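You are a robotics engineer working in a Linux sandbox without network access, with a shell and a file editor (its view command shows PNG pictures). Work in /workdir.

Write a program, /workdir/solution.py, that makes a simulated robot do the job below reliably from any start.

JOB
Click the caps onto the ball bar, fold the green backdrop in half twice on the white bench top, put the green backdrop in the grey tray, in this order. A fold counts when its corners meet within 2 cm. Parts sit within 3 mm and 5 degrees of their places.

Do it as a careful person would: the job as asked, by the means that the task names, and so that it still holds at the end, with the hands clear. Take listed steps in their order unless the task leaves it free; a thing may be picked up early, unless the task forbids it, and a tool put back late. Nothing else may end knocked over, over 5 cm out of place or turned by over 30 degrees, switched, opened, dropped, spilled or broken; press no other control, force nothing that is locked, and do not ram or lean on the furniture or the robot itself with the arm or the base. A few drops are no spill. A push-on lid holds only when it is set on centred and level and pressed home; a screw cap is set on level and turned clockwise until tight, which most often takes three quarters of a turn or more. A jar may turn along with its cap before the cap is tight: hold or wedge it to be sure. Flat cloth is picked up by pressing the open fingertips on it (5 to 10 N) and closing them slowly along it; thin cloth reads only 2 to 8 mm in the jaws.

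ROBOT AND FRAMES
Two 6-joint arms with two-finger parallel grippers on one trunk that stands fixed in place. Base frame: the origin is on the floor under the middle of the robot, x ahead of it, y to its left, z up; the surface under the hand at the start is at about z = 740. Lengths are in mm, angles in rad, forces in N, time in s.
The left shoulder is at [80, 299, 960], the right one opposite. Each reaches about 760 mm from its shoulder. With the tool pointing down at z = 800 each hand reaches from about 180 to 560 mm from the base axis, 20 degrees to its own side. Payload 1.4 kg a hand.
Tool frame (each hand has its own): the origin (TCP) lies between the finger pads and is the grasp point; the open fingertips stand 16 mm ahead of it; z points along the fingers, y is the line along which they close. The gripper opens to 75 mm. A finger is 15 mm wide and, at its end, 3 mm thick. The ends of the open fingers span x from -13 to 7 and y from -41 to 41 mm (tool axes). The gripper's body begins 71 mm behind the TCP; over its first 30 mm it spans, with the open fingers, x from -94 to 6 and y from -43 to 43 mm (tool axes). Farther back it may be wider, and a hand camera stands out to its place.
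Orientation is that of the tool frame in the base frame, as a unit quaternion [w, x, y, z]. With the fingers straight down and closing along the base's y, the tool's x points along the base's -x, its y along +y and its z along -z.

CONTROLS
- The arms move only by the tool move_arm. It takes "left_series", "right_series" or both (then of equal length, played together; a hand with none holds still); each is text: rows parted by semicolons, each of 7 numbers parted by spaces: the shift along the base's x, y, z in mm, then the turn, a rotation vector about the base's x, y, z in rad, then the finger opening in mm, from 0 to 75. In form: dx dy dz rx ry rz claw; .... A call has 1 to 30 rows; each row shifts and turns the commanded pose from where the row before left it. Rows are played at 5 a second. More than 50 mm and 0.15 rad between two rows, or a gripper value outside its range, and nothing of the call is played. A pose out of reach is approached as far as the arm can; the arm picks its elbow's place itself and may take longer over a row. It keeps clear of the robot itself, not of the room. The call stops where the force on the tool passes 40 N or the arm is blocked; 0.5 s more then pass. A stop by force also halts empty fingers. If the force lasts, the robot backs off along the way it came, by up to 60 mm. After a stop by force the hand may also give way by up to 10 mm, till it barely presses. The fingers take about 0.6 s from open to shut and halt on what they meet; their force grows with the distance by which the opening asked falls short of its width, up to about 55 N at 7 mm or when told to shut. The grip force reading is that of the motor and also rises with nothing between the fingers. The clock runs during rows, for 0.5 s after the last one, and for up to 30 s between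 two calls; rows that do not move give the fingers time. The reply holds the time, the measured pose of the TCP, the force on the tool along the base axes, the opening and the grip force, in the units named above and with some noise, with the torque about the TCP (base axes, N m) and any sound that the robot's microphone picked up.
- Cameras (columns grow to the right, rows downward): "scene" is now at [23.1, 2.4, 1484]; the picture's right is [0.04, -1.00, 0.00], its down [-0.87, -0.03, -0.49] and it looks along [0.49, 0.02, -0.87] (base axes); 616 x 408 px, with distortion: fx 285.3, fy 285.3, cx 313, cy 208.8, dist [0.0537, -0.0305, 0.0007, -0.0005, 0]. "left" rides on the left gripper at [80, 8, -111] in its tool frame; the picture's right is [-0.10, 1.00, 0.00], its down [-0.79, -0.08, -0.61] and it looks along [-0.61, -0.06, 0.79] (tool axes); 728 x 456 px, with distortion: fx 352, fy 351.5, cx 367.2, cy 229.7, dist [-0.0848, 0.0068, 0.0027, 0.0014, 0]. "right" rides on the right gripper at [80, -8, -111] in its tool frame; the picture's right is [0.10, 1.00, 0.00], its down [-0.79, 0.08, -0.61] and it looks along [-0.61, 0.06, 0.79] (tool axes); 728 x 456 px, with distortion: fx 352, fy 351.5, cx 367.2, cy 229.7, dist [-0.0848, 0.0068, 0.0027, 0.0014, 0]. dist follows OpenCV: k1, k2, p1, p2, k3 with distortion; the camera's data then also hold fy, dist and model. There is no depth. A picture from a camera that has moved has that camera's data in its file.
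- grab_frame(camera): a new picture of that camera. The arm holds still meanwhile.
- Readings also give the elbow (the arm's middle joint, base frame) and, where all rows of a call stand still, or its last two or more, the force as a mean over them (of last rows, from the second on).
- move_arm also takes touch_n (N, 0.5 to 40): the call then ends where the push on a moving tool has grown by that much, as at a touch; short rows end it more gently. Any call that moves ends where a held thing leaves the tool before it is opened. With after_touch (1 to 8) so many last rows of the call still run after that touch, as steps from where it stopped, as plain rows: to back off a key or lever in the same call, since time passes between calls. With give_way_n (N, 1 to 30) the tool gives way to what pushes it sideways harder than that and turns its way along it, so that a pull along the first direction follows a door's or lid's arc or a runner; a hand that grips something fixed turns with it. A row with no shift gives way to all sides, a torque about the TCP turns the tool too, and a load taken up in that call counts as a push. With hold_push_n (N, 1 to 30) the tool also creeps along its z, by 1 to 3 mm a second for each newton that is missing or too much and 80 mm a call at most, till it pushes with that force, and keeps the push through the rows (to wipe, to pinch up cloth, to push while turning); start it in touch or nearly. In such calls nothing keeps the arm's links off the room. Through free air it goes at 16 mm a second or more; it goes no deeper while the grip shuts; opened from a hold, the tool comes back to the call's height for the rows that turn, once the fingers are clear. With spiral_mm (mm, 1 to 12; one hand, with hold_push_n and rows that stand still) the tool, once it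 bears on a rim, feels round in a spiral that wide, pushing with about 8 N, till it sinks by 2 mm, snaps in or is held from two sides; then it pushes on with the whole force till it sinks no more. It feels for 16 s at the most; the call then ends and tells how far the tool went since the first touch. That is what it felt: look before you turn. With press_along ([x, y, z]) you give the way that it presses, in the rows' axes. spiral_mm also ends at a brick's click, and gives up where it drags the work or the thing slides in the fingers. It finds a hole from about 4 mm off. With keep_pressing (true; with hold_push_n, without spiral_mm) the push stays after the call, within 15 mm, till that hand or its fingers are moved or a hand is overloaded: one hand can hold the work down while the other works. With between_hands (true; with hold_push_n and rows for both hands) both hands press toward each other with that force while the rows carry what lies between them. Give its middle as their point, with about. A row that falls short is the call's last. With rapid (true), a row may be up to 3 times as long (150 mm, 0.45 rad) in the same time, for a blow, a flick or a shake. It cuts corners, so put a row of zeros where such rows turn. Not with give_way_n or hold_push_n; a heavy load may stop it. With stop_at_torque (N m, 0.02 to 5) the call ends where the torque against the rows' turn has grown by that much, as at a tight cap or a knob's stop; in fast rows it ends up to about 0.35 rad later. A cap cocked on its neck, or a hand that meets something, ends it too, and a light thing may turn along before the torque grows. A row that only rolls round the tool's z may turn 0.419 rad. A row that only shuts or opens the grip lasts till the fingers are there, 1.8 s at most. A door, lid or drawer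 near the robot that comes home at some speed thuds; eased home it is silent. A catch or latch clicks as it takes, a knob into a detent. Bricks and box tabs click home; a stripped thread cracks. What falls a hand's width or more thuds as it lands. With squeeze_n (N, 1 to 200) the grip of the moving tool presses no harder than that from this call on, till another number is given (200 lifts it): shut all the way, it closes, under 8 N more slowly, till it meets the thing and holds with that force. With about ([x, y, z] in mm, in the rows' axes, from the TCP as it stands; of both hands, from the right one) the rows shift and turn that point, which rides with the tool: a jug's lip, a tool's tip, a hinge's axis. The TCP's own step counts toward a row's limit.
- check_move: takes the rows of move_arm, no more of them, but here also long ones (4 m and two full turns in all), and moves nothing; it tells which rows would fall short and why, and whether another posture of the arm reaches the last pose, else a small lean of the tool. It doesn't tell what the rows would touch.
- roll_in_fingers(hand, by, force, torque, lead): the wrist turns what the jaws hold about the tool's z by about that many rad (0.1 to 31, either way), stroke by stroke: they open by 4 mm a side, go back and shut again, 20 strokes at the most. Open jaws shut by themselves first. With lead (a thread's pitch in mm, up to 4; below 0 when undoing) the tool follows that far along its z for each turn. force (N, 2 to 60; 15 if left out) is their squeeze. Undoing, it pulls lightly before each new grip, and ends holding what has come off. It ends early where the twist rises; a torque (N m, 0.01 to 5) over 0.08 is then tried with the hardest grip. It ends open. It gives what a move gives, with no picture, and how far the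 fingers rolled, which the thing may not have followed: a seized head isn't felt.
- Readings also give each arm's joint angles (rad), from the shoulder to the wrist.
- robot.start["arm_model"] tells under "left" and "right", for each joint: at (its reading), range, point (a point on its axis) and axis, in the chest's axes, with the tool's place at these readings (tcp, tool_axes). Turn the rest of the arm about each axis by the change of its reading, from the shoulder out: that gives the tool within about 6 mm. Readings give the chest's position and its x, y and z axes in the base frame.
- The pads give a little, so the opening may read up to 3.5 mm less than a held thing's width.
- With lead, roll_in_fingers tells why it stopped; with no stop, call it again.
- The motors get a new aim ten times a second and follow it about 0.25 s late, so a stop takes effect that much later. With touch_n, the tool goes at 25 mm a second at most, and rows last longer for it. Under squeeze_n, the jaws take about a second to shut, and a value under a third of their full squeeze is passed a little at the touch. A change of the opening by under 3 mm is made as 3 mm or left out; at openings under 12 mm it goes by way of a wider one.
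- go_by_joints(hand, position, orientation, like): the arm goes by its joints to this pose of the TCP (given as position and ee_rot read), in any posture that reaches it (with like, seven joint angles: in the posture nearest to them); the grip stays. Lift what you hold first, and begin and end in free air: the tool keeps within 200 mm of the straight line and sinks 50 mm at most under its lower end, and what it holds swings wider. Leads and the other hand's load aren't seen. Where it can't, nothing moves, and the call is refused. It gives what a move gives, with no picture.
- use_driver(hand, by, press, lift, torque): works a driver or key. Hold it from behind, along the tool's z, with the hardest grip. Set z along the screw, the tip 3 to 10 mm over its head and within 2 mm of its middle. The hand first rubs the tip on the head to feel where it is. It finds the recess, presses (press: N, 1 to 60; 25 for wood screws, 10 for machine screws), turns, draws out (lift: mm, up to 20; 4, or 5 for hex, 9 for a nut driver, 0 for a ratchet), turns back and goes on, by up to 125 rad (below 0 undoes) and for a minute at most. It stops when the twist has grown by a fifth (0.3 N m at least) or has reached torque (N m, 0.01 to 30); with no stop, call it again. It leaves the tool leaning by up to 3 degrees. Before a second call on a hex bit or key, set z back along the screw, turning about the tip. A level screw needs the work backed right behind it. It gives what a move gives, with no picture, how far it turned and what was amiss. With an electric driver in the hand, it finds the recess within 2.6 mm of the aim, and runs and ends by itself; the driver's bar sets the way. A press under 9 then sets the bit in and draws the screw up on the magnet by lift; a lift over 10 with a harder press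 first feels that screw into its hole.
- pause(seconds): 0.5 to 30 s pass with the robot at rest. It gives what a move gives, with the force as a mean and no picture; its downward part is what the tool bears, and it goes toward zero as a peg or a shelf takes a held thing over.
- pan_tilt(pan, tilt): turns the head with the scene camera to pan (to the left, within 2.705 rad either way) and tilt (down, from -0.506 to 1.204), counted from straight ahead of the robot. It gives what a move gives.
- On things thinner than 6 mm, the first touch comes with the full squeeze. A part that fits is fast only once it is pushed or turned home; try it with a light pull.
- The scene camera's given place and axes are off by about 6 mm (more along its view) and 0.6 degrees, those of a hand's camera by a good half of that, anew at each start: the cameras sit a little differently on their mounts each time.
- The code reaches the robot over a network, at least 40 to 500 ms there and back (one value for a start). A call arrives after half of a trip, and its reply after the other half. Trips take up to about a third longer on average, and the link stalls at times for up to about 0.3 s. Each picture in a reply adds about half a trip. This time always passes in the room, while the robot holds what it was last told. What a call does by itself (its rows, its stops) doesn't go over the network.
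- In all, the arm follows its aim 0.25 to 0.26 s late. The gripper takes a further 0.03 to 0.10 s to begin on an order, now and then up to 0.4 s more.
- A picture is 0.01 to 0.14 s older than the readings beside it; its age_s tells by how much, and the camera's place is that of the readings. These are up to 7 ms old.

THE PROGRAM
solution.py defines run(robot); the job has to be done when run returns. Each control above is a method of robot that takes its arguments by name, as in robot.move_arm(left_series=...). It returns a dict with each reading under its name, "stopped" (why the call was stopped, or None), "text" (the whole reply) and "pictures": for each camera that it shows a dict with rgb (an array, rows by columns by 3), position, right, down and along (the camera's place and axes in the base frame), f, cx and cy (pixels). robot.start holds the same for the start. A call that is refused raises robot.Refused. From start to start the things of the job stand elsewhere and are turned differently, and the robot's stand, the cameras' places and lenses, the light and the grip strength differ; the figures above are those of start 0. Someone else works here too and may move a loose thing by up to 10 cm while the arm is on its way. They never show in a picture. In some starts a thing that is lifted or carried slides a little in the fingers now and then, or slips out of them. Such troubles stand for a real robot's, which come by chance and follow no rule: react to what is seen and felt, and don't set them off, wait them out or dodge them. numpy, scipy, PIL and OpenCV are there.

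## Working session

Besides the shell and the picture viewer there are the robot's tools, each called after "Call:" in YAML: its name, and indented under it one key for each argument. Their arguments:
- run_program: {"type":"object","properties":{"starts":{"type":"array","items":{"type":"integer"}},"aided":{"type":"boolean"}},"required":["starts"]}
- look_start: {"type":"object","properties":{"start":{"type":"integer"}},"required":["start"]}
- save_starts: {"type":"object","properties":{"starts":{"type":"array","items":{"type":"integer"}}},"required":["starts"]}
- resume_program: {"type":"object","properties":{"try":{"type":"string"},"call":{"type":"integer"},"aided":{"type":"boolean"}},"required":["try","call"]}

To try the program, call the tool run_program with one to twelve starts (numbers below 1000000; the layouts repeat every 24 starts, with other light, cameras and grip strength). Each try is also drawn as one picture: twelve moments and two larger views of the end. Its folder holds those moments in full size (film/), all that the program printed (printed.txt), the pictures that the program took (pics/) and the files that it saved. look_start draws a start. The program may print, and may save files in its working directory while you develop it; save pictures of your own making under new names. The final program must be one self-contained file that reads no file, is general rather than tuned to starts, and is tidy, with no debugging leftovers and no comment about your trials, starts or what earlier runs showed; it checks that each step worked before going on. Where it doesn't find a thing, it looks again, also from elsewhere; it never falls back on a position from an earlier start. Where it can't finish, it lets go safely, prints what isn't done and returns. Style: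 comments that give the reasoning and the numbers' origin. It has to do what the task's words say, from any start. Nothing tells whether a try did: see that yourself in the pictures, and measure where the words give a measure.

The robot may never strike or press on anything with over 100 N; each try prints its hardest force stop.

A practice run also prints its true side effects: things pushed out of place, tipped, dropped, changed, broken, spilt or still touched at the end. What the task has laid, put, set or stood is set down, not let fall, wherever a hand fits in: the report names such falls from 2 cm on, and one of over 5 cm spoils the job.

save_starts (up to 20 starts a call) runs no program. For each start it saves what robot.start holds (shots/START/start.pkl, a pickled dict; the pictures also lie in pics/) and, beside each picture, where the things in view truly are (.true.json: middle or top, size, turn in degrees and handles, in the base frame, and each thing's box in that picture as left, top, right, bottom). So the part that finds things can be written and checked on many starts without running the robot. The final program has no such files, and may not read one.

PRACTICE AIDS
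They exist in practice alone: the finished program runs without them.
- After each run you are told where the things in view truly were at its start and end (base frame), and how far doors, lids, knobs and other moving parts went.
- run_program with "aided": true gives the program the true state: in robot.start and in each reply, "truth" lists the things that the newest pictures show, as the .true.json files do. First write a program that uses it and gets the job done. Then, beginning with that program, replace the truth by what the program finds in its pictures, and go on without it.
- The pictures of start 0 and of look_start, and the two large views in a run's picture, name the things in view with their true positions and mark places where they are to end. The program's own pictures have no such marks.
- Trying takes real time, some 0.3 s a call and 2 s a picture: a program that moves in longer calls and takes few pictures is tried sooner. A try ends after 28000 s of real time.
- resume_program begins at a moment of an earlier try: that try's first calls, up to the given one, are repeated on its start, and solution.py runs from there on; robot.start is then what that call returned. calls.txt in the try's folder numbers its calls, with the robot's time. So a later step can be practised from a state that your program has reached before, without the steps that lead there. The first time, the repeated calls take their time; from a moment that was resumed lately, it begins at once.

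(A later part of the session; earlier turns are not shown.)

```bash
cd /workdir; sed -n 66,95p src/c_motion.py; cat xdev.py xend.py
```

```text
    def angles(self, pose):
        return self.calibration.motor_angles(self.hand, pose)[0]

    def give(self, force):
        """How far the commands must lead the joints for the tool to push with this force."""
        points, axes, (tip, _) = arm_chain(self.hand, self.goal)
        return np.cross(axes, tip - points) @ force / STIFFNESS

    def rows_to(self, command, opening):
        """The rows that take the commanded pose to these joint angles."""
        pose = forward(self.hand, command)
        shift, spin = pose[0] - self.told[0], turn_between(self.told[1], pose[1])
        self.told, self.opening = pose, opening
        return np.r_[shift, spin, opening]

    def step_to(self, q, opening, extra=0.0):
        """The row for one step of a path; `extra` is added to the command, to push."""
        band = self.band
        self.lead = np.clip(self.lead + 8 * (q - self.goal), -band, band)
        self.goal = q
        return self.rows_to(q + self.lead + extra, opening)


class Rig:
    """Moves the arms in true coordinates and takes calibrated pictures."""

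    def __init__(self, robot):
        self.robot = robot
        self.calibration = Calibration()
#DEV helpers appended to experiments
import pickle,sys,time
np.set_printoptions(precision=2,suppress=True,linewidth=190)
_f=None
def P(*a):
    global _f
    if _f is None:_f=open('log.txt','w')
    print(*a,file=_f,flush=True)
def T(rig,name): return [t for t in rig.reply.get('truth',[]) if t['name']==name]
def view_pose(cal,hand,target,axes,dist,off=20):
    """tool pose with target at distance dist on the ray `off` degrees from tool z"""
    m=cal.mount[hand][0];ray=np.array([-np.sin(off*DEG),-0.05*SIDE[hand],np.cos(off*DEG)])
    return np.asarray(target,float)-axes@(m+dist*ray),axes
def quick_cal(rig,hands=('left','right')):
    cal=rig.calibration
    for h in SIDE: cal.mount[h]=fit_mount(View(h,rig.robot.start['pictures'][h]))[0]
    bar=np.array(T(rig,'ball bar')[0]['centre']);cal.set_landmark('bar',[bar[0],bar[1],0],[.5,.5,.003])
    park=PARK
    for h in hands:
        o='left' if h=='right' else 'right'
        rig.swing({o:rig.arms[o].angles(park[o])})
        az=heading(bar-arm_root(h))
        L=[(0,10,0,330),(50,0,20,300),(-50,0,-20,300),(0,22,0,290),(30,20,-15,260),(-30,20,15,260),(60,15,25,270),(-60,15,-25,270),(0,0,0,250)] if h=='left' else [(0,35,0,420),(-30,30,20,400),(20,40,-10,380),(-50,20,35,400),(0,50,0,360)]
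        for y,l,s,d in L:
            pose=view_pose(cal,h,bar,tool_axes(az+y*DEG,l*DEG,s*DEG),d)
            q,sp=cal.motor_angles(h,pose)
            if sp<10 or pose[0][2]<850 or (q<JOINT_LOW+.1).any() or (q>JOINT_HIGH-.1).any():P('skip',h,y,l,s,sp,pose[0]);continue
            rig.swing({h:q});v=rig.look(h);ok=cal.see_bar(v);P(h,ok,np.array(getattr(v,'bar_fit',0)),cal.x[cal.INDEX[h][:6]]/DEG)
    rig.swing({h:rig.arms[h].angles(park[h]) for h in SIDE})
def dump(rig,name='state.pkl',**more):
    pickle.dump((rig.calibration.__dict__,{h:{k:v for k,v in a.__dict__.items() if k!='calibration'} for h,a in rig.arms.items()},more),open(name,'wb'));pickle.dump({k:v for k,v in rig.room.__dict__.items() if k!='calibration'},open(name+'.room','wb'))
def restore(robot,path):
    rig=Rig(robot);d=pickle.load(open(path,'rb'));rig.calibration.__dict__.update(d[0])
    c=rig.calibration
    if len(c.x)==59:
        i=np.r_[0:21,24:45,48:65];x=np.zeros(65);x[i]=c.x;C=np.eye(65)*1e-4;C[np.ix_(i,i)]=c.cov;c.x,c.cov=x,C
        for o in(12,36):c.x[o:o+6]+=c.ARM_USUAL[12:18]
    for h in SIDE:rig.arms[h].__dict__.update(d[1][h])
    import os
    rig.room.frame=rig.calibration.bar.copy()
    if os.path.exists(path+'.room'):rig.room.__dict__.update(pickle.load(open(path+'.room','rb')))
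    rig.note(robot.start);rig.more=d[2] if len(d)>2 else {};return rig
def cloth(rig):
    c=T(rig,'green backdrop');return np.array(c[0]['own_corners']) if c else None
def st(rig,tag,hands=SIDE):
    c=T(rig,'green backdrop')
    P(tag,'t',rig.reply['time'],*[f"{h[0]} {rig.arms[h].pose[0].round(1)} e{(rig.arms[h].pose[0]-rig.arms[h].target[0]).round(1)} F{rig.arms[h].force} w{rig.arms[h].width}" for h in hands],c and (np.array(c[0].get('own_corners')).astype(int).tolist(),c[0].get('top_z'),c[0].get('lies_open')))
def tip_pose(p,R):
    "pose whose lowest fingertip corner is at height p.z, tip centre over p"
    low=min((R@[x,0,16])[2] for x in(-7,7));c=R@[0,0,16];return np.array([p[0]-c[0],p[1]-c[1],p[2]-low]),R
def lines(rig,ways,step=15,opening=None,hold=1):
    hs=list(ways);here={h:rig.arms[h].target for h in hs};paths={h:[] for h in hs}
    for k in range(len(ways[hs[0]])):
        n=int(max(max(np.linalg.norm(ways[h][k][0]-here[h][0]),300*np.linalg.norm(turn_between(here[h][1],ways[h][k][1]))) for h in hs)/step)+1
        for h in hs:
            paths[h]+=[rig.arms[h].angles(blend(here[h],ways[h][k],(i+1)/n)) for i in range(n)];here[h]=ways[h][k]
    rig.follow({h:p+p[-1:]*hold for h,p in paths.items()},opening)
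def pinch(rig,poses,w,F=9):
    rig.swing({h:rig.arms[h].angles(shifted(p,60*UP)) for h,p in poses.items()},opening=w)
    lines(rig,{h:[shifted(p,12*UP)] for h,p in poses.items()})
    lines(rig,{h:[shifted(p,5*UP)] for h,p in poses.items()},step=4)
    for h in poses:rig.settle(h,shifted(poses[h],5*UP),within=1.2)
    lines(rig,{h:[p] for h,p in poses.items()},step=3)
    rows={}
    for h in poses:
        a=rig.arms[h];e=a.give(-F*UP)
        rows[h]=[a.step_to(a.goal,w,e*t) for t in(.5,1,1)]
    rig.play(rows);st(rig,'press',poses)
    rig.play({h:[np.r_[np.zeros(6),x] for x in list(np.arange(w-4,11,-4))+[0,0,0]] for h in poses})
    for h in poses:rig.arms[h].opening=0
    st(rig,'shut',poses)
PARK={'left':(np.array([330,440,1000.]),tool_axes(25*DEG,15*DEG)),'right':(np.array([330,-440,1000.]),tool_axes(-25*DEG,15*DEG))}
def park(rig):rig.swing({h:rig.arms[h].angles(PARK[h]) for h in SIDE})
def pics(rig,*c):
    for x in c:rig.look(x)
_note=Rig.note
KNOWN=('stops so far','time','left_','right_','chest','head pan','truth')
def note(self,reply):
    _note(self,reply)
    extra=[l[:260] for l in reply['text'].splitlines() if not l.startswith(KNOWN) and 'joints allow' not in l]
    if extra and extra!=['taken']:P('  REPLY',reply['time'],extra)
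    for h,a in self.arms.items():
        d=(inverse(h,*a.told)[0]-a.q)/DEG
        if getattr(self,'watch',0) and np.abs(d).max()>2.5:P('  OFF',reply['time'],h,d)
    return reply
Rig.note=note
def cloth_cal(rig):
    cal=rig.calibration;C=cloth(rig);cal.set_landmark('cloth',C[:,:2]+[1,-1],3.0);mid=C.mean(0)
    v=rig.look('scene');P('scene',cal.see_bar(v),cal.see_cloth(v),getattr(v,'cloth_fit',0))
    for h in SIDE:
        s=SIDE[h];n=C[0 if s>0 else 1];f=C[3 if s>0 else 2]
        for tgt,y,l,sd,d in[(mid,0,10,0,330),(mid,-90*s,20,0,330),((n+f)/2,-90*s,0,0,300),(n,-90*s,0,0,220),(n,-20*s,0,0,220),(f,0,30,0,220),(mid,-45*s,25,0,300)]:
            pose=view_pose(cal,h,tgt,turn_about(1,-(l if abs(y)==90 else 0)*DEG)@tool_axes(y*DEG,(0 if abs(y)==90 else l)*DEG,sd*DEG),d,off=15)
            q,sp=cal.motor_angles(h,pose)
            if sp<10 or pose[0][2]<820 or (q<JOINT_LOW+.1).any() or (q>JOINT_HIGH-.1).any() or (pose[0]+pose[1]@[87,0,-120])[0]<195:P('skip',h,y,l,sp,pose[0]);continue
            rig.swing({h:q});v=rig.look(h);pre=v.pose;k=cal.see_cloth(v);ok=cal.see_bar(v)
            P(h,y,l,k,np.array(getattr(v,'cloth_fit',0)),ok,np.array(getattr(v,'bar_fit',0)),'moved',v.pose[0]-pre[0],turn_between(pre[1],v.pose[1])/DEG,cal.x[cal.INDEX[h][:6]]/DEG)
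        rig.swing({h:rig.arms[h].angles(PARK[h])})
    P(cal.cloth-C[:,:2],cal.bar)
def press_pose(p,R,w):
    low=min((R@[x,y,16])[2] for x in(-7,7) for y in(-w/2,w/2));c=R@[0,0,16];return np.array([p[0]-c[0],p[1]-c[1],p[2]-low]),R
def pinch1(rig,poses,w,F=7,rate=4,first=True):
    if first:rig.swing({h:rig.arms[h].angles(shifted(p,50*UP)) for h,p in poses.items()},opening=w)
    lines(rig,{h:[shifted(p,14*UP)] for h,p in poses.items()},opening=w)
    lines(rig,{h:[shifted(p,7*UP)] for h,p in poses.items()},step=4)
    for h in poses:rig.settle(h,shifted(poses[h],7*UP),within=1.0)
    lines(rig,{h:[shifted(p,-2*UP)] for h,p in poses.items()},step=3)
    rows={};out={}
    for h in poses:
        a=rig.arms[h];e=a.give(-F*UP)
        rows[h]=[a.step_to(a.goal,w,e*t) for t in(.5,1,1)]
    rig.play(rows)
    for h in poses:a=rig.arms[h];out[h]=[a.pose[0]-poses[h][0],turn_between(poses[h][1],a.pose[1])/DEG,a.force[2]]
    ws=list(np.arange(w-rate,11,-rate))
    try:rig.play({h:[np.r_[0,0,.05*(-1)**i,0,0,0,x] for i,x in enumerate(ws+ws[-1:]*(len(ws)%2))] for h in poses})
    except Stopped as e:P('STOP',e)
    pics(rig,*poses)
    try:rig.grip({h:0 for h in poses},rows=1)
    except Stopped as e:P('STOP2',e)
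    for h in poses:a=rig.arms[h];a.opening=0;out[h]+=[a.pose[0]-poses[h][0],a.width]
    return out

def pinch2(rig,poses,w,F=6,first=True):
    if first:rig.swing({h:rig.arms[h].angles(shifted(p,50*UP)) for h,p in poses.items()},opening=w)
    lines(rig,{h:[shifted(p,16*UP),shifted(p,12*UP),shifted(p,9*UP)] for h,p in poses.items()},opening=w)
    for h in poses:rig.settle(h,shifted(poses[h],9*UP),within=1.8,tries=2)
    rows={}
    for h in poses:
        a=rig.arms[h];rows[h]=[a.step_to(a.angles(shifted(poses[h],z*UP)),w) for z in(6,3,0)];e=a.give(-F*UP)
        rows[h]+=[a.step_to(a.goal,w,e*t) for t in(.5,1,1)]
    rig.play(rows);st(rig,'press',poses)
    for h in poses:
        a=rig.arms[h];dz=a.pose[0][2]-poses[h][0][2];a.goal=a.angles(shifted(poses[h],dz*UP));e=a.give(-F*UP)
        ws=list(np.arange(w-4,0,-4))+[0,0,0]
        rows[h]=[a.rows_to(a.goal+a.lead+e*(1+.01*(-1)**i),x) for i,x in enumerate(ws)]
    try:rig.play(rows)
    except Stopped as e:P('STOP',e);rig.grip({h:0 for h in poses},rows=1)
    st(rig,'shut',poses)
def edge_pinch(rig,h,edge,d,R,bite=22,gap=9,F=8,tilt=2,sweep=1,first=True,pic=False,rate=3.5):
    a=rig.arms[h];w=bite+gap;R=turn(tilt*DEG*np.cross(d,UP))@R
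    pose=press_pose(raised(edge+(bite-w/2)*d,740),R,w)
    if first:rig.swing({h:a.angles(shifted(pose,50*UP))},opening=w)
    lines(rig,{h:[shifted(pose,16*UP),shifted(pose,12*UP),shifted(pose,9*UP)]},opening=w)
    rig.settle(h,shifted(pose,9*UP),within=1.2,tries=3)
    rows=[a.step_to(a.angles(shifted(pose,z*UP)),w) for z in(6,3,0)];e=a.give(-F*UP)
    rig.play({h:rows+[a.step_to(a.goal,w,e*t) for t in(.5,1,1)]})
    out=[a.pose[0]-pose[0],turn_between(pose[1],a.pose[1])@np.cross(d,UP)/DEG,a.force[2]]
    if pic:rig.look(h)
    pose=shifted(pose,(a.pose[0][2]-pose[0][2])*UP)
    ws=list(np.arange(w-rate,11,-rate))
    rows=[a.step_to(a.angles(shifted(pose,(sweep+.01)*d*(w-x+2*rate)/2)),x,e) for x in ws]
    try:rig.play({h:rows})
    except Stopped as x:out+=['S']
    if pic:rig.look(h)
    try:rig.grip({h:0},rows=1)
    except Stopped as x:out+=['S2']
    out+=[(a.pose[0]-pose[0])@d,'w',a.width]
    return out,shifted(pose,d*sweep*w/2)
def unpinch(rig,poses,outs,w,F=4,rate=4,sweep=1):
    rows={}
    for h,p in poses.items():
        a=rig.arms[h];rows[h]=[a.step_to(a.angles(p),0)];e=a.give(-F*UP);rows[h]+=[a.step_to(a.goal,0,e)]*1
    rig.play(rows);st(rig,'touch',poses)
    for h,p in poses.items():
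        a=rig.arms[h];e=a.give(-F*UP)
        rows[h]=[a.step_to(a.angles(shifted(p,(sweep+.01)*outs[h]*min(x+rate,w)/2)),x,e) for x in list(np.arange(8,w,rate))+[w]]
    rig.play(rows)
def top_pinch(rig,poses,w,F=11,first=True,rate=4,end=None):
    if first:rig.swing({h:rig.arms[h].angles(shifted(p,50*UP)) for h,p in poses.items()},opening=w)
    lines(rig,{h:[shifted(p,16*UP),shifted(p,12*UP),shifted(p,9*UP)] for h,p in poses.items()},opening=w)
    for h in poses:rig.settle(h,shifted(poses[h],9*UP),within=1.2,tries=3)
    rows={}
    for h in poses:
        a=rig.arms[h];rows[h]=[a.step_to(a.angles(shifted(poses[h],z*UP)),w) for z in(6,3,0)];e=a.give(-F*UP)
        rows[h]+=[a.step_to(a.goal,w,e*t) for t in(.5,1,1)]
    rig.play(rows);st(rig,'press',poses)
    cmd={h:inverse(h,*rig.arms[h].told)[0] for h in poses}
    for x in list(np.linspace(w,15,int(round((w-15)/8))+1)[1:])+[0]:
        try:rig.play({h:[np.r_[np.zeros(6),x]] for h in poses})
        except Stopped:rig.play({h:[rig.arms[h].rows_to(cmd[h],x)] for h in poses})
    for h in poses:rig.arms[h].opening=0
    st(rig,'shut',poses);P([rig.reply[h+'_finger_force'] for h in poses])
def variant(L):
    import os
    n=int(open('/workdir/cnt').read()) if os.path.exists('/workdir/cnt') else 0
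    open('/workdir/cnt','w').write(str(n+1));P('VARIANT',n,L[n%len(L)]);return L[n%len(L)]
def tipat(p,R):
    low=min((R@[x,y,16])[2] for x in(-7,7) for y in(-4,4));c=R@[0,0,16];return np.array([p[0]-c[0],p[1]-c[1],p[2]-low]),R
def RR(lean,side,yaw=0):return turn_about(2,yaw)@turn_about(0,side*DEG)@turn_about(1,-lean*DEG)@np.diag([-1.,1,-1])
def tip(a):return a.pose[0]+16*a.pose[1][:,2]
def edge_pinches(rig,spec,bite=20,gap=8,F=8,thick=1.7,first=True,pic=False,lead=0,rate=4):
    "spec {hand:(edge point, inward dir, R)}; inner finger stays put"
    w=bite+gap;poses={}
    for h,(edge,d,R) in spec.items():
        poses[h]=press_pose(raised(edge+(bite-w/2)*d,740),turn((thick/w+1*DEG)*np.cross(d,UP))@R,w)
    if first:rig.swing({h:rig.arms[h].angles(shifted(p,50*UP)) for h,p in poses.items()},opening=w)
    lines(rig,{h:[shifted(p,18*UP),shifted(p,14*UP),shifted(p,11*UP)] for h,p in poses.items()},opening=w)
    for h in poses:rig.settle(h,shifted(poses[h],11*UP),within=1.2,tries=3)
    rows={}
    for h in poses:
        a=rig.arms[h];rows[h]=[a.step_to(a.angles(shifted(poses[h],z*UP)),w) for z in(7,3,0)];e=a.give(-F*UP)
        rows[h]+=[a.step_to(a.goal,w,e*t) for t in(.5,1,1)]
    rig.play(rows)
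    if pic:pics(rig,*poses)
    for h in poses:
        a=rig.arms[h];d=spec[h][1];P('press',h,a.pose[0]-poses[h][0],'tilt',turn_between(poses[h][1],a.pose[1])@np.cross(d,UP)/DEG,a.force[2])
        poses[h]=shifted(poses[h],(a.pose[0][2]-poses[h][0][2])*UP)
    p0={h:rig.arms[h].pose[0] for h in poses}
    ws=list(np.arange(w-rate,11,-rate))+[0,0]
    for attempt in range(3):
        rows={}
        for h in poses:
            a=rig.arms[h];d=spec[h][1];e=a.give(-F*UP+lead*d)
            rows[h]=[a.step_to(a.angles(shifted(poses[h],d*(w-max(x-rate,4))/2)),x,e) for x in ws]
        try:rig.play(rows);break
        except Stopped:ws=[0,0]
    for h in poses:a=rig.arms[h];P('shut',h,'inner moved',(a.pose[0]-p0[h])@spec[h][1]-(w-a.width)/2,'w',a.width,rig.reply[h+'_finger_force'])
    if pic:pics(rig,*poses)
    return {h:shifted(poses[h],spec[h][1]*(w-4)/2) for h in poses}
def RY(yaw,out=0,fwd=0):return turn_about(1,-fwd*DEG)@tool_axes(yaw*DEG,out*DEG)
def true_caps(rig):
    return [(np.array(c['centre']),-level(c['yaw']*DEG) if c['tilt']>45 else -UP) for c in T(rig,'sphere cap')]
def capst(rig,tag):
    a=rig.arms['left'];P(tag,'t',rig.reply['time'],a.pose[0],'e',a.pose[0]-a.target[0],turn_between(a.target[1],a.pose[1])/DEG,'F',a.force,'w',a.width,rig.reply['left_finger_force'],[(c['centre'],c['yaw'],c['tilt']) for c in T(rig,'sphere cap') if np.linalg.norm((c['centre']-a.pose[0])[:2])<45])
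def dump_views(rig):
    for v,_ in rig.views:v.field={k:f.astype(np.float16) for k,f in v.field.items() if 0}
    pickle.dump([(v.__dict__,c) for v,c in rig.views],open('views.pkl','wb'))
def tilt_of(a,pose,d):return turn_between(pose[1],a.pose[1])@np.cross(d,UP)/DEG
def hook_pinch(rig,h,edge,d,R,bite=43,gap=8,F=8,lead=0,thick=1.7,tilt=1,first=True,cams=(),stepw=8,fade=0.0):
    a=rig.arms[h];w=bite+gap
    pose=press_pose(raised(edge+(bite-w/2)*d,740),turn((thick/w+tilt*DEG)*np.cross(d,UP))@R,w)
    if first:rig.swing({h:a.angles(shifted(pose,50*UP))},opening=w)
    lines(rig,{h:[shifted(pose,18*UP),shifted(pose,14*UP),shifted(pose,11*UP)]},opening=w)
    rig.settle(h,shifted(pose,11*UP),within=1.2,tries=3)
    rows=[a.step_to(a.angles(shifted(pose,z*UP)),w) for z in(7,3,0)];e=a.give(-F*UP)
    rig.play({h:rows+[a.step_to(a.goal,w,e*t) for t in(.5,1,1)]});pics(rig,*cams)
    P('press',h,a.pose[0]-pose[0],'tilt',tilt_of(a,pose,d),a.force[2])
    pose=shifted(pose,(a.pose[0][2]-pose[0][2])*UP);p0=a.pose[0];out=[];x=w
    while x>0:
        x0=x;x=x-stepw if x-stepw>13 else 0
        ws=[(x0+x)/2,x] if x else [0,0,0]
        e=a.give(-F*(1-fade*(x==0))*UP+lead*d)
        try:rig.play({h:[a.step_to(a.angles(shifted(pose,d*(w-max(k,4))/2)),k,e) for k in ws]})
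        except Stopped:out.append('S')
        out.append((round(a.width),round((a.pose[0]-p0)@d-(w-a.width)/2),round(tilt_of(a,pose,d),1)))
        if 20<x<29:pics(rig,*cams)
    rig.grip({h:0},rows=1);P('shut',h,out,'w',a.width,rig.reply[h+'_finger_force']);pics(rig,*cams)
    return shifted(pose,d*(w-4)/2)
def observe(rig,h,target,yaw,lean,side,dist):
    rig.swing({h:rig.arms[h].angles(view_pose(rig.calibration,h,target,tool_axes(yaw*DEG,lean*DEG,side*DEG),dist,off=15))},opening=75)
def press_down(rig,poses,ws,F):
    "ws {hand:opening}; gives poses at the height reached"
    hs=list(poses)
    for z in((18,14,11),):
        rows={h:[rig.arms[h].step_to(rig.arms[h].angles(blend(rig.arms[h].target,shifted(poses[h],11*UP),t)),ws[h]) for t in(.25,.33,.5,1,1)] for h in hs}
        rig.play(rows)
    for h in hs:rig.settle(h,shifted(poses[h],11*UP),within=1.2,tries=3)
    rows={}
    for h in hs:
        a=rig.arms[h];rows[h]=[a.step_to(a.angles(shifted(poses[h],z*UP)),ws[h]) for z in(7,3,0)];e=a.give(-F*UP)
        rows[h]+=[a.step_to(a.goal,ws[h],e*t) for t in(.5,1,1)]
    rig.play(rows)
    for h in hs:P('press',h,rig.arms[h].pose[0]-poses[h][0],turn_between(poses[h][1],rig.arms[h].pose[1])/DEG,rig.arms[h].force[2])
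    return {h:shifted(poses[h],(rig.arms[h].pose[0][2]-poses[h][0][2])*UP) for h in hs}
def close_steps(rig,series):
    cmd={h:inverse(h,*rig.arms[h].told)[0] for h in series}
    for xs in zip(*series.values()):
        try:rig.play({h:[np.r_[np.zeros(6),x]] for h,x in zip(series,xs)})
        except Stopped:P('S');rig.play({h:[rig.arms[h].rows_to(cmd[h],x)] for h,x in zip(series,xs)})
    for h in series:rig.arms[h].opening=series[h][-1]
def gap(rig):return round(gap_between(*[body_balls(h,rig.arms[h].pose,rig.arms[h].width) for h in SIDE]))
_run=run
def run(robot):
    import traceback
    try:_run(robot)
    except Exception as e:P('EXC',repr(e)[:200],[f'{f.name}:{f.line[:70]}' for f in traceback.extract_tb(e.__traceback__)[1:3]])
```

```bash
cd /workdir; for f in x40.py x33.py x44.py x56.py x23.py; do echo "#### $f"; cat $f; done
```

```text
#### x40.py
def run(robot):
    off=2
    rig=restore(robot,'/workdir/runs/017_start0/state.pkl');cal=rig.calibration
    C=cloth(rig);w=40;L=308
    u=unit(C[2]+C[3]-C[0]-C[1]);u[2]=0;v=np.cross(UP,u);yaw=heading(u)
    def R(h,lean,yaw=0):return turn_about(1,-lean*DEG)@tool_axes(yaw-SIDE[h]*np.pi/2)
    g={h:raised(C[0 if h=='left' else 1]+(L/2+off)*u-SIDE[h]*v*14) for h in SIDE}
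    top_pinch(rig,{h:press_pose(g[h],R(h,0,yaw),w) for h in SIDE},w)
    span=np.linalg.norm(rig.arms['left'].pose[0]-rig.arms['right'].pose[0])-2;y0=40;x0=382
    def at(x,z,lean):return {h:tip_pose(np.array([x,y0+SIDE[h]*span/2,741+z]),R(h,lean)) for h in SIDE}
    def go(*W,step=20):lines(rig,{h:[w[h] for w in W] for h in SIDE},step=step)
    lines(rig,{h:[shifted(rig.arms[h].target,30*UP)] for h in SIDE})
    go(at(x0+L/2,L/2,20),at(x0+L/2+30,L/2+20,22));rig.note(robot.pause(seconds=1));st(rig,'hang')
    C=cloth(rig);P(*[np.linalg.norm(C-tip(rig.arms[h]),axis=1).round() for h in SIDE])
    go(at(x0+L/2+20,L/2,22),at(x0+L/2-55,L/2-45,22),step=10);st(rig,'ramp')
    go(at(x0+25,28,25))
    go(at(x0,8,35),step=10);st(rig,'down')
    rig.grip({h:30 for h in SIDE},rows=1)
    lines(rig,{h:[shifted(rig.arms[h].target,np.array([-25,0,25.])),shifted(rig.arms[h].target,np.array([-25,0,90.]))] for h in SIDE})
    park(rig);rig.note(robot.pause(seconds=.5));st(rig,'end');dump(rig);pics(rig,'scene')
#### x33.py
def run(robot):
    bite,H=variant([(43,240)])
    rig=restore(robot,'/workdir/runs/066_start0/state.pkl');cal=rig.calibration
    C=cloth(rig);r=rig.arms['right'];l=rig.arms['left'];v=unit(C[0]+C[3]-C[1]-C[2]);v[2]=0;u=np.cross(v,UP);yaw=heading(u)
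    Cc=raised((C[1]+C[2])/2);B=Cc-153*u
    def Rs(k,m=0):return {'right':tool_axes(yaw+15*k*DEG,(0+15*k+5*m)*DEG,25*k*DEG),'left':tool_axes(yaw-(40-10*k)*DEG,(45+5*k+12*m)*DEG)}
    R=Rs(0)
    g=edge_pinches(rig,{'right':(Cc-10*u,v,R['right'])},bite,F=11,pic=False);pics(rig,'right')
    t0={'right':raised(g['right'][0]+16*g['right'][1][:,2])}
    lines(rig,{'right':[tipat(t0['right']+5*UP,tool_axes(yaw+10*DEG,0*DEG,20*DEG))]})
    g=edge_pinches(rig,{'left':(B+10*u,R['left'][:,1],R['left'])},bite,F=11,pic=False);pics(rig,'left')
    P('gap',gap_between(*[body_balls(h,rig.arms[h].pose,4) for h in SIDE]))
    t0['left']=raised(g['left'][0]+16*g['left'][1][:,2]);P(t0,Cc,B)
    def at(dy,z,k,m=0):R=Rs(k,m);return {h:tipat(t0[h]+dy*v+z*UP,R[h]) for h in SIDE}
    def go(*W,step=20):
        lines(rig,{h:[w[h] for w in W] for h in SIDE},step=step);P('gap',gap_between(*[body_balls(h,rig.arms[h].pose,4) for h in SIDE]))
    go(at(0,40,1));st(rig,'lift');pics(rig,'right','left')
    go(at(0,120,1),at(0,H,1,1),step=25);st(rig,'high')
    go(at(0,160,1,.5));st(rig,'turn');pics(rig,'right','left')
    C=cloth(rig);D=(C[0]+C[3])/2;dy=(D-t0['right'])@v-40;P('dy',dy,'dx',(D-Cc)@u)
    go(at(dy-120,130,1),at(dy-30,40,1),at(dy,10,1),step=12);st(rig,'down');pics(rig,'right','left');dump(rig,t0=t0,v=v,u=u,dy=dy)
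    rig.grip({h:40 for h in SIDE},rows=1);st(rig,'open');pics(rig,'right','left')
    go(at(dy+70,6,1),at(dy+70,90,1),step=12);st(rig,'up');pics(rig,'right','left')
    park(rig);rig.note(robot.pause(seconds=.5));st(rig,'end',[]);pics(rig,'scene');dump(rig,'end.pkl')
#### x44.py
def run(robot):
    bite,nb,nl,noff=variant([(43,43,42,24)])
    rig=restore(robot,'/workdir/runs/083_start0/state.pkl');cal=rig.calibration
    C=cloth(rig);r=rig.arms['right'];l=rig.arms['left'];v=unit(C[0]+C[3]-C[1]-C[2]);v[2]=0;u=np.cross(v,UP);yaw=heading(u)
    Cc=raised((C[1]+C[2])/2);B=Cc-155*u
    def Rs(m=0):return {'right':tool_axes(yaw+30*DEG,(15+5*m)*DEG,25*DEG),'left':tool_axes(yaw-10*DEG*(m>0),(nl+12*m)*DEG)}
    g=hook_pinch(rig,'right',Cc-7*u,v,tool_axes(yaw,8*DEG),bite,F=8,lead=1);pics(rig,'right')
    t0={'right':raised(g[0]+16*g[1][:,2])+5*u}
    lines(rig,{'right':[shifted(g,4*UP),tipat(t0['right']+5*UP,Rs()['right'])]});st(rig,'aside')
    pose=press_pose(B+noff*u+15*v,Rs()['left'],50)
    rig.swing({'left':l.angles(shifted(pose,np.array([-20,70,70.])))},opening=51);pics(rig,'left')
    lines(rig,{'left':[shifted(pose,np.array([-10,0,25.]))]});pics(rig,'left')
    g=hook_pinch(rig,'left',B+noff*u,v,Rs()['left'],nb,F=8,lead=1,first=False,cams=('left',))
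    P('gap',gap_between(*[body_balls(h,rig.arms[h].pose,4) for h in SIDE]))
    t0['left']=raised(g[0]+16*g[1][:,2]);P(t0,Cc,B)
    def at(dy,z,m=0):R=Rs(m);return {h:tipat(t0[h]+dy*v+z*UP,R[h]) for h in SIDE}
    def go(*W,step=20):
        lines(rig,{h:[w[h] for w in W] for h in SIDE},step=step);P('gap',gap_between(*[body_balls(h,rig.arms[h].pose,4) for h in SIDE]))
    go(at(0,40,.1));st(rig,'lift');pics(rig,'right','left')
    go(at(0,120,.5),at(0,240,1),step=25);st(rig,'high')
    go(at(0,160,.5));st(rig,'turn')
    C=cloth(rig);D=(C[0]+C[3])/2;dy=(D-t0['right'])@v-43;P('dy',dy,'dx',(D-Cc)@u)
    go(at(dy-120,130,.3),at(dy-30,40,.1),at(dy,12,.1),step=12);st(rig,'down');pics(rig,'right','left');dump(rig,t0=t0,v=v,u=u,dy=dy,R=Rs(.1))
#### x56.py
def unroll(rig,h,pin,d,R,tilt=4,F=5,w=70):
    "closed fingers press at pin; the finger on the side d sweeps away"
    a=rig.arms[h];R=turn(-tilt*DEG*np.cross(UP,d))@R
    def at(x,z=0):
        s=-np.sign(R[:,1]@d);c=R@[0,s*x/2,16];low=min((R@[k,s*(x/2+3),16])[2] for k in(-7,7));return np.array([pin[0]-c[0],pin[1]-c[1],pin[2]+z-low]),R
    lines(rig,{h:[at(4,45),at(4,20),at(4,8)]},opening=4,step=12);rig.settle(h,at(4,8),within=2,tries=2)
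    rows=[a.step_to(a.angles(at(4,z)),4) for z in(4,0)];e=a.give(-F*UP)
    rig.play({h:rows+[a.step_to(a.goal,4,e*t) for t in(.5,1,1)]});dz=a.pose[0][2]-at(4)[0][2];P('pin',a.pose[0]-at(4)[0],a.force);pics(rig,h)
    for part in(np.arange(12,w/2,4),np.arange(w/2,w+1,4)):
        rig.play({h:[a.step_to(a.angles(at(x,dz)),x,e) for x in part]});P('pin moved',a.pose[0]-at(a.width,dz)[0],a.width,cloth(rig));pics(rig,h)
    lines(rig,{h:[at(w,15),at(w,60)]})
def run(robot):
    back,tilt=variant([(28,4)])
    rig=restore(robot,'/workdir/runs/071_start0/state.pkl');cal=rig.calibration;globals().update(rig.more)
    r=rig.arms['right'];l=rig.arms['left'];tr,tl=tip(r),tip(l)
    rig.grip({h:26 for h in SIDE},rows=1)
    lines(rig,{h:[shifted(rig.arms[h].target,-45*rig.arms[h].target[1][:,2])] for h in SIDE});P('released',cloth(rig));pics(rig,'right')
    lines(rig,{'left':[shifted(l.target,np.array([0,150,80.]))]})
    unroll(rig,'right',raised(tr-back*v-8*u,746),v,tool_axes(heading(u),10*DEG),tilt);P('done',cloth(rig),T(rig,'green backdrop')[0]['top_z']);pics(rig,'right')
    unroll(rig,'right',raised(tr-back*v-105*u,746),v,tool_axes(heading(u),10*DEG),tilt);P('done',cloth(rig),T(rig,'green backdrop')[0]['top_z'])
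    observe(rig,'right',tr-60*u,20,30,0,260);pics(rig,'right')
#### x23.py
def run(robot):
    zr,side=variant([(45,0),(80,20)])
    rig=restore(robot,'/workdir/runs/042_start0/state.pkl');cal=rig.calibration
    r=rig.arms['right'];w=55;yr=-38
    pose=press_pose(np.array([425,yr,741.]),RR(8,0),w)
    rig.swing({'right':r.angles(shifted(pose,70*UP))},opening=w);pics(rig,'right')
    top_pinch(rig,{'right':pose},w,12,first=False);pics(rig,'right')
    def go(*W,step=15):lines(rig,{'right':[tipat(np.array([x,y,741+z]),RR(8,s)) for x,y,z,s in W]},step=step)
    go((425,yr-20,12,side),(422,-120,zr,side));st(rig,'a',['right']);pics(rig,'right','scene')
    go((418,-230,zr,side));st(rig,'b',['right']);pics(rig,'right','scene')
    go((414,-320,zr,side));st(rig,'c',['right']);pics(rig,'scene')
    go((412,-390,20,side),(412,-425,8,side));st(rig,'d',['right'])
    rig.grip({'right':30},rows=1)
    lines(rig,{'right':[shifted(r.target,np.array([0,-10,10.])),shifted(r.target,np.array([0,-10,100.]))]});st(rig,'up',[]);pics(rig,'right')
    park(rig);pics(rig,'scene')
```

```bash
cd /workdir; grep -n "^def \|^class \|^# --\|^[A-Z_]* *=" src/b_vision.py | head -70; sed -n '/^class View/,/^def robust_step/p' src/b_vision.py
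```

```text
3:# --------------------------------------------------------------------------------------
5:# --------------------------------------------------------------------------------------
10:FINGER_OUTLINE = np.array([
20:FINGER_SECTIONS = [(16, -7, 3), (6, -17, 4.5), (-6, -28, 6), (-20, -41, 10), (-32, -53, 15),
22:BLUR_SHRINK = 0.5  # px by which glare from the white bench eats into a dark or red outline
25:def gripper_parts(opening):
37:def grown(mask, pixels):
42:class View:
150:def robust_step(misfit, x, prior, step, scale, noise=1.5):
164:def nudged(pose, x):
169:POSE_STEP = np.array([0.1] * 3 + [3e-4] * 3)
172:def nominal_mount(hand):
180:def fit_mount(view):
206:# --------------------------------------------------------------------------------------
208:# --------------------------------------------------------------------------------------
214:SEATED_Z = BAR_TOP + CAP_LENGTH / 2
217:def cap_body(centre, axis):
223:def bar_bodies(bar, eye, capped):
240:def search_bar(view, poses):
258:def find_bar(view):
271:def match_cap(view, caps, reach):
290:def fit_cap(view, cap, ways, spread):
317:def fit_resting_cap(view, cap):
322:def find_cap(view, near, reach):
335:def end_brightness(view, cap):
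349:# --------------------------------------------------------------------------------------
351:# --------------------------------------------------------------------------------------
353:CLOTH_Z = BENCH_Z + 1.0
356:def raised(points, z=CLOTH_Z):
361:def fit_line(points, scale):
371:def find_corner(view, corners, k, doubt, z=CLOTH_Z, span=70.0):
397:# --------------------------------------------------------------------------------------
399:# --------------------------------------------------------------------------------------
401:class Calibration:
class View:
    """One picture with its lens model and the best estimate of the camera's pose."""

    def __init__(self, camera, picture):
        self.camera = camera
        self.rgb = np.asarray(picture["rgb"])
        self.focal = np.array([picture["f"], picture.get("fy", picture["f"])], float)
        self.centre = np.array([picture["cx"], picture["cy"]], float)
        self.dist = np.array(picture.get("dist", np.zeros(5)), float)
        u, _, v = np.linalg.svd(np.array([picture[k] for k in ("right", "down", "along")], float).T)
        self.read_pose = (np.array(picture["position"], float), u @ v)
        self.pose = self.read_pose
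        self.hidden = np.zeros(self.rgb.shape[:2], bool)
        r, g, b = cv2.split(cv2.GaussianBlur(self.rgb.astype(np.float32) / 255, (0, 0), 0.8))
        # Each field is high inside the kind of thing it is named for.
        self.field = {"red": r - np.maximum(g, b), "green": g - np.maximum(r, b),
                      "dark": -np.maximum(r, np.maximum(g, b)), "white": np.minimum(r, np.minimum(g, b))}
        # Ratios do not change with the light; the 0.1 keeps grain in black things out.
        self.red = self.field["red"] > 0.3 * (r + 0.1)
        self.green = self.field["green"] > 0.14 * (g + 0.1)

    def flat(self, points, pose=None):
        """Undistorted image coordinates (x / z, y / z) of points in space."""
        position, axes = self.pose if pose is None else pose
        local = (points - position) @ axes
        return local[..., :2] / np.maximum(local[..., 2:], 1.0)

    def distort(self, flat):
        k1, k2, p1, p2, k3 = self.dist
        x, y = np.moveaxis(flat, -1, 0)
        r = np.minimum(x * x + y * y, 2.0)  # the polynomial folds back outside the picture
        gain = 1 + r * (k1 + r * (k2 + r * k3))
        skew = np.minimum(1, 2.0 / (x * x + y * y + 1e-9))
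        bent = np.stack([x * gain + skew * (2 * p1 * x * y + p2 * (3 * x * x + y * y)),
                         y * gain + skew * (2 * p2 * x * y + p1 * (x * x + 3 * y * y))], -1)
        return np.clip(bent * self.focal + self.centre, -5000, 5000)

    def pixels(self, points, pose=None):
        return self.distort(self.flat(points, pose))

    def on_plane(self, pixels, z):
        """Where the rays through these pixels meet the level z."""
        pixels = np.asarray(pixels, float)
        flat = (pixels - self.centre) / self.focal
        for _ in range(8):
            flat = flat + (pixels - self.distort(flat)) / self.focal
        ray = np.concatenate([flat, np.ones_like(flat[..., :1])], -1) @ self.pose[1].T
        return self.pose[0] + ray * (z - self.pose[0][2]) / np.minimum(ray[..., 2:], -0.02)

    @staticmethod
    def sample(image, pixels, outside):
        """The image's values at the nearest pixels."""
        x, y = np.moveaxis(np.rint(pixels).astype(int), -1, 0)
        inside = (x >= 0) & (y >= 0) & (x < image.shape[1]) & (y < image.shape[0])
        return np.where(inside, image[y * inside, x * inside], outside)

    def sees(self, points):
        return ~self.sample(self.hidden, self.pixels(points), True)

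    def cover(self, bodies, pose=None, grow=0):
        """The mask of the pixels that these convex bodies (clouds of points) cover."""
        mask = np.zeros(self.hidden.shape, np.uint8)
        for body in bodies:
            rim = self.outline(body, pose, gap=6, whole=True)[1]
            if len(rim):
                cv2.fillPoly(mask, [np.rint(rim).astype(np.int32)], 1)
        return grown(mask, grow)

    def outline(self, body, pose=None, gap=4, whole=False):
        """Points along a convex body's silhouette, with their pixels and outward normals."""
        pose = self.pose if pose is None else pose
        depth = (body - pose[0]) @ pose[1][:, 2]
        body, depth = body[depth > 10], depth[depth > 10]
        if len(body) < 3:
            return np.zeros((0, 3)), np.zeros((0, 2)), np.zeros((0, 2))
        flat = self.flat(body, pose)
        hull = cv2.convexHull(flat.astype(np.float32), returnPoints=False)[:, 0]
        a, b = hull, np.roll(hull, -1)
        run = np.r_[0, np.cumsum(np.linalg.norm(flat[b] - flat[a], axis=1))]
        spots = np.linspace(0, run[-1], int(min(run[-1] * self.focal[0] / gap, 500)) + 8, endpoint=False)
        if whole:
            spots = np.union1d(spots, run[:-1])
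        k = np.clip(np.searchsorted(run, spots, "right") - 1, 0, len(a) - 1)
        a, b, t = a[k], b[k], (spots - run[k]) / (run[k + 1] - run[k] + 1e-12)
        t = t * depth[a] / (t * depth[a] + (1 - t) * depth[b])
        points = body[a] + t[:, None] * (body[b] - body[a])
        here = self.flat(points, pose)
        pixels = self.distort(here)
        tangent = unit(self.distort(here + 1e-3 * unit(flat[b] - flat[a])) - pixels)
        return points, pixels, tangent[:, ::-1] * [1, -1]

    def find_edges(self, kind, pixels, normals, reach, hidden):
        """The steepest fall of a field along each normal: its pixel, and the fall over 2 px."""
        if not len(pixels):
            return pixels, np.zeros(0)
        steps = np.arange(-reach - 1.5, reach + 1.6, 0.5)
        spots = (pixels[:, None] + steps[:, None] * normals[:, None]).astype(np.float32)
        profile = cv2.remap(self.field[kind], spots[..., 0], spots[..., 1], cv2.INTER_LINEAR,
                            borderMode=cv2.BORDER_REPLICATE)
        blind = self.sample(hidden, spots, True)
        fall = np.where(blind[:, :-4] | blind[:, 4:], 0, profile[:, :-4] - profile[:, 4:])
        k, rows = fall[:, 1:-1].argmax(1) + 1, np.arange(len(fall))
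        before, peak, after = fall[rows, k - 1], fall[rows, k], fall[rows, k + 1]
        is_peak = (np.minimum(before, after) > 0) & (peak >= np.maximum(before, after))
        offset = steps[k + 2] + is_peak * 0.25 * (before - after) / np.minimum(before - 2 * peak + after, -1e-6)
        return pixels + offset[:, None] * normals, peak * is_peak


def robust_step(misfit, x, prior, step, scale, noise=1.5):
```

```bash
cd /workdir; sed -n '/^CLOTH_Z/,$p' src/b_vision.py
```

```text
CLOTH_Z = BENCH_Z + 1.0


def raised(points, z=CLOTH_Z):
    points = np.asarray(points, float)[..., :2]
    return np.concatenate([points, np.full_like(points[..., :1], z)], -1)


def fit_line(points, scale):
    """A robust line through 2D points: a point on it, its direction and the share that fits."""
    middle, along = np.median(points, 0), unit(np.median(points[len(points) // 2:], 0) - np.median(points[:len(points) // 2], 0))
    for width in (3 * scale, scale, scale):
        weight = 1 / (1 + ((points - middle) @ [-along[1], along[0]] / width) ** 2)
        middle = weight @ points / weight.sum()
        along = np.linalg.svd((points - middle) * np.sqrt(weight)[:, None], full_matrices=False)[2][0]
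    return middle, along, np.mean(np.abs((points - middle) @ [-along[1], along[0]]) < scale)


def find_corner(view, corners, k, doubt, z=CLOTH_Z, span=70.0):
    """Where corner k of a flat green polygon shows, from its two edges; None if it does not."""
    corners = raised(corners, z)
    corner, ways = corners[k], [unit(corners[(k + d) % 4] - corners[k]) for d in (1, -1)]
    pixel_size = np.linalg.norm(corner - view.pose[0]) / view.focal[0]
    for reach in (np.clip(doubt / pixel_size, 3, 40), 3):
        lines = []
        for way, other in (ways, ways[::-1]):
            points = corner + np.linspace(max(6, 2.5 * pixel_size), span, 20)[:, None] * way
            pixels = view.pixels(points)
            normals = unit(view.pixels(points + way) - pixels)[:, ::-1] * [1, -1]
            normals *= -np.sign(((view.pixels(points + other) - pixels) * normals).sum(1))[:, None]
            found, strength = view.find_edges("green", pixels, normals, reach, view.hidden)
            good = (strength > 0.035) & view.sample(view.green, found - 3 * normals, False) \
                & (view.sample(view.field["white"], found + 3 * normals, 0) > 0.3)  # bench, not arm, beyond it
            if good.sum() < 9 or not good[:8].any():
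                return None
            middle, along, share = fit_line(view.on_plane(found[good], z)[:, :2], 0.4 + 0.5 * pixel_size)
            if (share < 0.7 and reach == 3) or abs(along @ way[:2]) < 0.95:
                return None
            lines.append((middle, along * np.sign(along @ way[:2])))
        (a, u), (b, v) = lines
        corner, ways = raised(a + u * np.linalg.solve(np.c_[u, -v], b - a)[0], z), [raised(u, 0), raised(v, 0)]
    return corner


# --------------------------------------------------------------------------------------
# Self-calibration
# --------------------------------------------------------------------------------------

class Calibration:
    """A Kalman filter over the errors of the readings and the places of fixed landmarks.

    A joint's true angle is its reading plus an offset, a share of its travel, and play that
    depends on which way the motor pulls; the tool and the arm's root are some mm out of place
    too. Each picture of the bar, or of the cloth's corners, measures the camera's true pose
    and so corrects these. The usual values and their spreads are from fits to such pictures.
    """

    ARM_USUAL = np.r_[np.array([0, -1.0, 0.8] + [0] * 9 + [-0.2, -0.09, -0.02, -0.1, -0.1, -0.07]) * DEG, 0.5, 0, -2.5, 0, 0, 0]
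    ARM_SPREAD = np.r_[np.array([1.5, 0.8, 0.8, 3, 3, 3] + [0.6] * 6 + [0.08] * 6) * DEG, 1, 1, 2, 8, 4, 3]
    INDEX = {"left": np.arange(24), "right": np.arange(24, 48), "scene": np.arange(48, 54),
             "bar": np.arange(54, 57), "cloth": np.arange(57, 65)}
    VIEW_SPREAD = np.array([0.5] * 3 + [0.15 * DEG] * 3)  # what the model leaves unexplained

    def __init__(self):
        self.x = np.r_[self.ARM_USUAL, self.ARM_USUAL, np.zeros(17)]
        self.cov = np.diag(np.r_[self.ARM_SPREAD, self.ARM_SPREAD, [5.0] * 3, [0.6 * DEG] * 3, np.ones(11)] ** 2)
        self.mount = {hand: nominal_mount(hand) for hand in SIDE}
        # The tool is read degrees wrong but only millimetres out of place, so these errors
        # must nearly cancel in the middle of the work space.
        for hand, s in SIDE.items():
            q = inverse(hand, np.array([430.0, 300 * s, 880]), tool_axes())[0]
            link = slopes(lambda x: self.tool_pose(hand, q, 0.0, x)[0], self.x, np.full(len(self.x), 1e-4))[1]
            self.cov -= self.cov @ link.T @ np.linalg.solve(link @ self.cov @ link.T + 3.0 ** 2 * np.eye(3), link @ self.cov)

    @property
    def bar(self):
        return self.x[self.INDEX["bar"]]

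    @property
    def cloth(self):
        return self.x[self.INDEX["cloth"]].reshape(4, 2)

    def set_landmark(self, name, value, spread):
        i = self.INDEX[name]
        self.x[i] = np.ravel(value)
        self.cov[i, :] = self.cov[:, i] = 0
        self.cov[i, i] = np.square(spread)

    def loosen(self, name, spread):
        """Allows for a landmark having been pushed about."""
        i = self.INDEX[name]
        self.cov[i, i] += np.square(spread)

    def joint_error(self, hand, q, pull, x=None):
        e = (self.x if x is None else x)[self.INDEX[hand]]
        return e[:6] + e[6:12] * (q - JOINT_MIDDLE) + e[12:18] * pull

    def tool_pose(self, hand, q, pull, x=None):
        e = (self.x if x is None else x)[self.INDEX[hand]]
        position, axes = forward(hand, q + self.joint_error(hand, q, pull, x))
        return position + axes @ e[18:21] + e[21:], axes

    def motor_angles(self, hand, pose, pull=0.0):
        """The readings at which the tool truly has this pose, and the reach left over."""
        e = self.x[self.INDEX[hand]]
        q, spare = inverse(hand, pose[0] - pose[1] @ e[18:21] - e[21:], pose[1])
        return q - self.joint_error(hand, q - self.joint_error(hand, q, pull), pull), spare

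    def camera_pose(self, view, x=None):
        if view.camera == "scene":
            e = (self.x if x is None else x)[self.INDEX["scene"]]
            position, axes = view.read_pose
            return position + axes @ e[:3], axes @ turn(e[3:])
        position, axes = self.tool_pose(view.camera, view.q, view.pull, x)
        offset, facing = self.mount[view.camera]
        return position + axes @ offset, axes @ facing

    def local_problem(self, view, landmark):
        """The view's unknowns are its camera's pose and one landmark: their slopes and spread."""
        pose = self.camera_pose(view)
        used = np.r_[self.INDEX[view.camera], self.INDEX[landmark]]

        def local(values):
            x = self.x.copy()
            x[used] = values
            position, axes = self.camera_pose(view, x)
            return np.r_[position, turn_between(pose[1], axes), x[self.INDEX[landmark]]]

        link = np.zeros((6 + len(self.INDEX[landmark]), len(self.x)))
        link[:, used] = slopes(local, self.x[used], np.full(len(used), 1e-4))[1]
        spread = link @ self.cov @ link.T
        spread[:6, :6] += np.diag(self.VIEW_SPREAD ** 2)
        return pose, link, np.linalg.inv(spread)

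    def absorb(self, link, prior, step, information):
        """Carries the solution of a view's local problem over to the whole state."""
        gain = self.cov @ link.T @ prior
        self.x = self.x + gain @ step
        self.cov = self.cov - gain @ (np.linalg.inv(prior) - np.linalg.inv(information)) @ gain.T
        self.cov = (self.cov + self.cov.T) / 2

    def see_bar(self, view, capped=(), unsure=()):
        """Fits the bar's outlines in a view and learns from them. True if they fitted.

        `capped` are the balls with a seated cap; what stands at those in `unsure` is ignored.
        """
        pose, link, prior = self.local_problem(view, "bar")
        bar = self.bar
        ignored = view.hidden | view.cover([cylinder(from_frame(bar, [BALL_SPOTS[k], 0, BALL_Z + 5]), UP, 27, 70)
                                            for k in unsure], pose)
        not_red = ignored | grown(view.red, 2)

        def edges(x, reach):
            camera, place = nudged(pose, x), bar + x[6:]
            bodies = bar_bodies(place, camera[0], capped)
            covers = [view.cover([body], camera, 2) for _, body in bodies]
            ranges = [np.linalg.norm(body.mean(0) - camera[0]) for _, body in bodies]
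            rows = []
            for i, (kind, body) in enumerate(bodies):
                if kind == "collar":
                    continue
                points, pixels, normals = view.outline(body, camera)
                keep = ~view.sample(ignored if kind == "red" else not_red, pixels, True)
                for j, (other, _) in enumerate(bodies):
                    if j not in (0, i) and (i == 0 or other == "collar" or ranges[j] < ranges[i]):
                        keep &= ~view.sample(covers[j], pixels, False)
                if kind == "white":  # a ball stands out only against the dark bar
                    keep &= view.sample(covers[0], pixels + 5 * normals, False)
                points, pixels, normals = points[keep], pixels[keep], normals[keep]
                found, strength = view.find_edges(kind, pixels, normals, reach, ignored if kind == "red" else not_red)
                local = in_frame(place, points)
                rows.append(np.c_[local, found, normals, strength, np.full(len(found), BLUR_SHRINK * (kind != "white")),
                                  np.full(len(found), kind == "red")])
            return np.vstack(rows)

        # Start from the picture shift, within what is still uncertain, that meets most edges.
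        rows = edges(np.zeros(9), 1)
        if len(rows) < 30:
            return False
        spread = np.linalg.inv(prior)
        middle = rows[:, :3].mean(0)
        _, move = slopes(lambda x: view.pixels(from_frame(bar + x[6:], middle), nudged(pose, x)), np.zeros(9),
                         np.r_[POSE_STEP, 0.1, 0.1, 3e-4])
        doubt = move @ spread @ move.T
        span = np.clip(3 * np.sqrt(np.diag(doubt)), 4, 70)
        shifts = grid(*[np.arange(-s, s + 1, 2.0) for s in span])
        spots = view.pixels(from_frame(bar, rows[:, :3]), pose) + shifts[:, None]
        sign = np.where(rows[:, 8] > 0, 1, -1)
        fall = 0
        for side in (1, -1):
            probe = spots - 3.5 * side * rows[:, 5:7]
            value = np.where(rows[:, 9] > 0, view.sample(view.field["red"], probe, np.nan),
                             sign * view.sample(view.field["dark"], probe, np.nan))
            fall = fall + side * np.where(view.sample(view.hidden, probe, True), np.nan, value)
        best = shifts[np.clip(np.nan_to_num(fall), -0.3, 0.3).sum(1).argmax()]
        x = spread @ move.T @ np.linalg.solve(doubt + np.eye(2), best)

        for reach in (9, 6, 4, 2, 2):
            rows = edges(x, reach)
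            expected, rows = len(rows), rows[rows[:, 7] > 0.08]
            if len(rows) < 25:
                return False

            def misfit(y):
                gap = view.pixels(from_frame(bar + y[6:], rows[:, :3]), nudged(pose, y)) - rows[:, 3:5]
                return (gap * rows[:, 5:7]).sum(1) - rows[:, 8]

            x, information, r = robust_step(misfit, x, prior, np.r_[POSE_STEP, 0.1, 0.1, 3e-4], reach / 3)
        view.bar_fit = (np.sum(np.abs(r) < 1.2) / expected, x @ prior @ x, expected)  #DEV
        if np.sum(np.abs(r) < 1.2) < 0.6 * expected or x @ prior @ x > 80:
            return False
        self.absorb(link, prior, x, information)
        view.pose = nudged(pose, x)
        return True

    def see_cloth(self, view):
        """Learns from the corners of the cloth while it lies open. Gives how many were used."""
        pose, link, prior = self.local_problem(view, "cloth")
        view.pose, corners, step = pose, self.cloth, np.r_[POSE_STEP, np.full(8, 0.1)]
        spread, seen = np.linalg.inv(prior), {}

        def pixels(x):
            return view.pixels(raised(corners + x[6:].reshape(4, 2)), nudged(pose, x))

        move = slopes(lambda x: pixels(x).ravel(), np.zeros(14), step)[1].reshape(4, 2, -1)
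        sizes = np.linalg.norm(raised(corners) - pose[0], axis=1) / view.focal[0]
        for k in range(4):
            doubt = 3 * np.sqrt(np.trace(move[k] @ spread @ move[k].T)) * sizes[k]
            found = find_corner(view, corners, k, doubt + 3)
            if found is not None:
                seen[k] = view.pixels(found)
        if not seen:
            return 0
        keys = list(seen)
        noise = np.hypot(0.5, 0.7 / sizes[keys])[:, None]  # px; the cloth's own corner is good to 0.7 mm

        def misfit(x):
            return ((pixels(x)[keys] - list(seen.values())) / noise).ravel()

        x, information, r = robust_step(misfit, np.zeros(14), prior, step, np.inf, noise=1.0)
        view.cloth_fit = (len(keys), x @ prior @ x + r @ r)  #DEV
        if x @ prior @ x + r @ r > 12 + 5 * len(keys):
            return 0
        self.absorb(link, prior, x, information)
        view.pose = nudged(pose, x)
        return len(keys)
```

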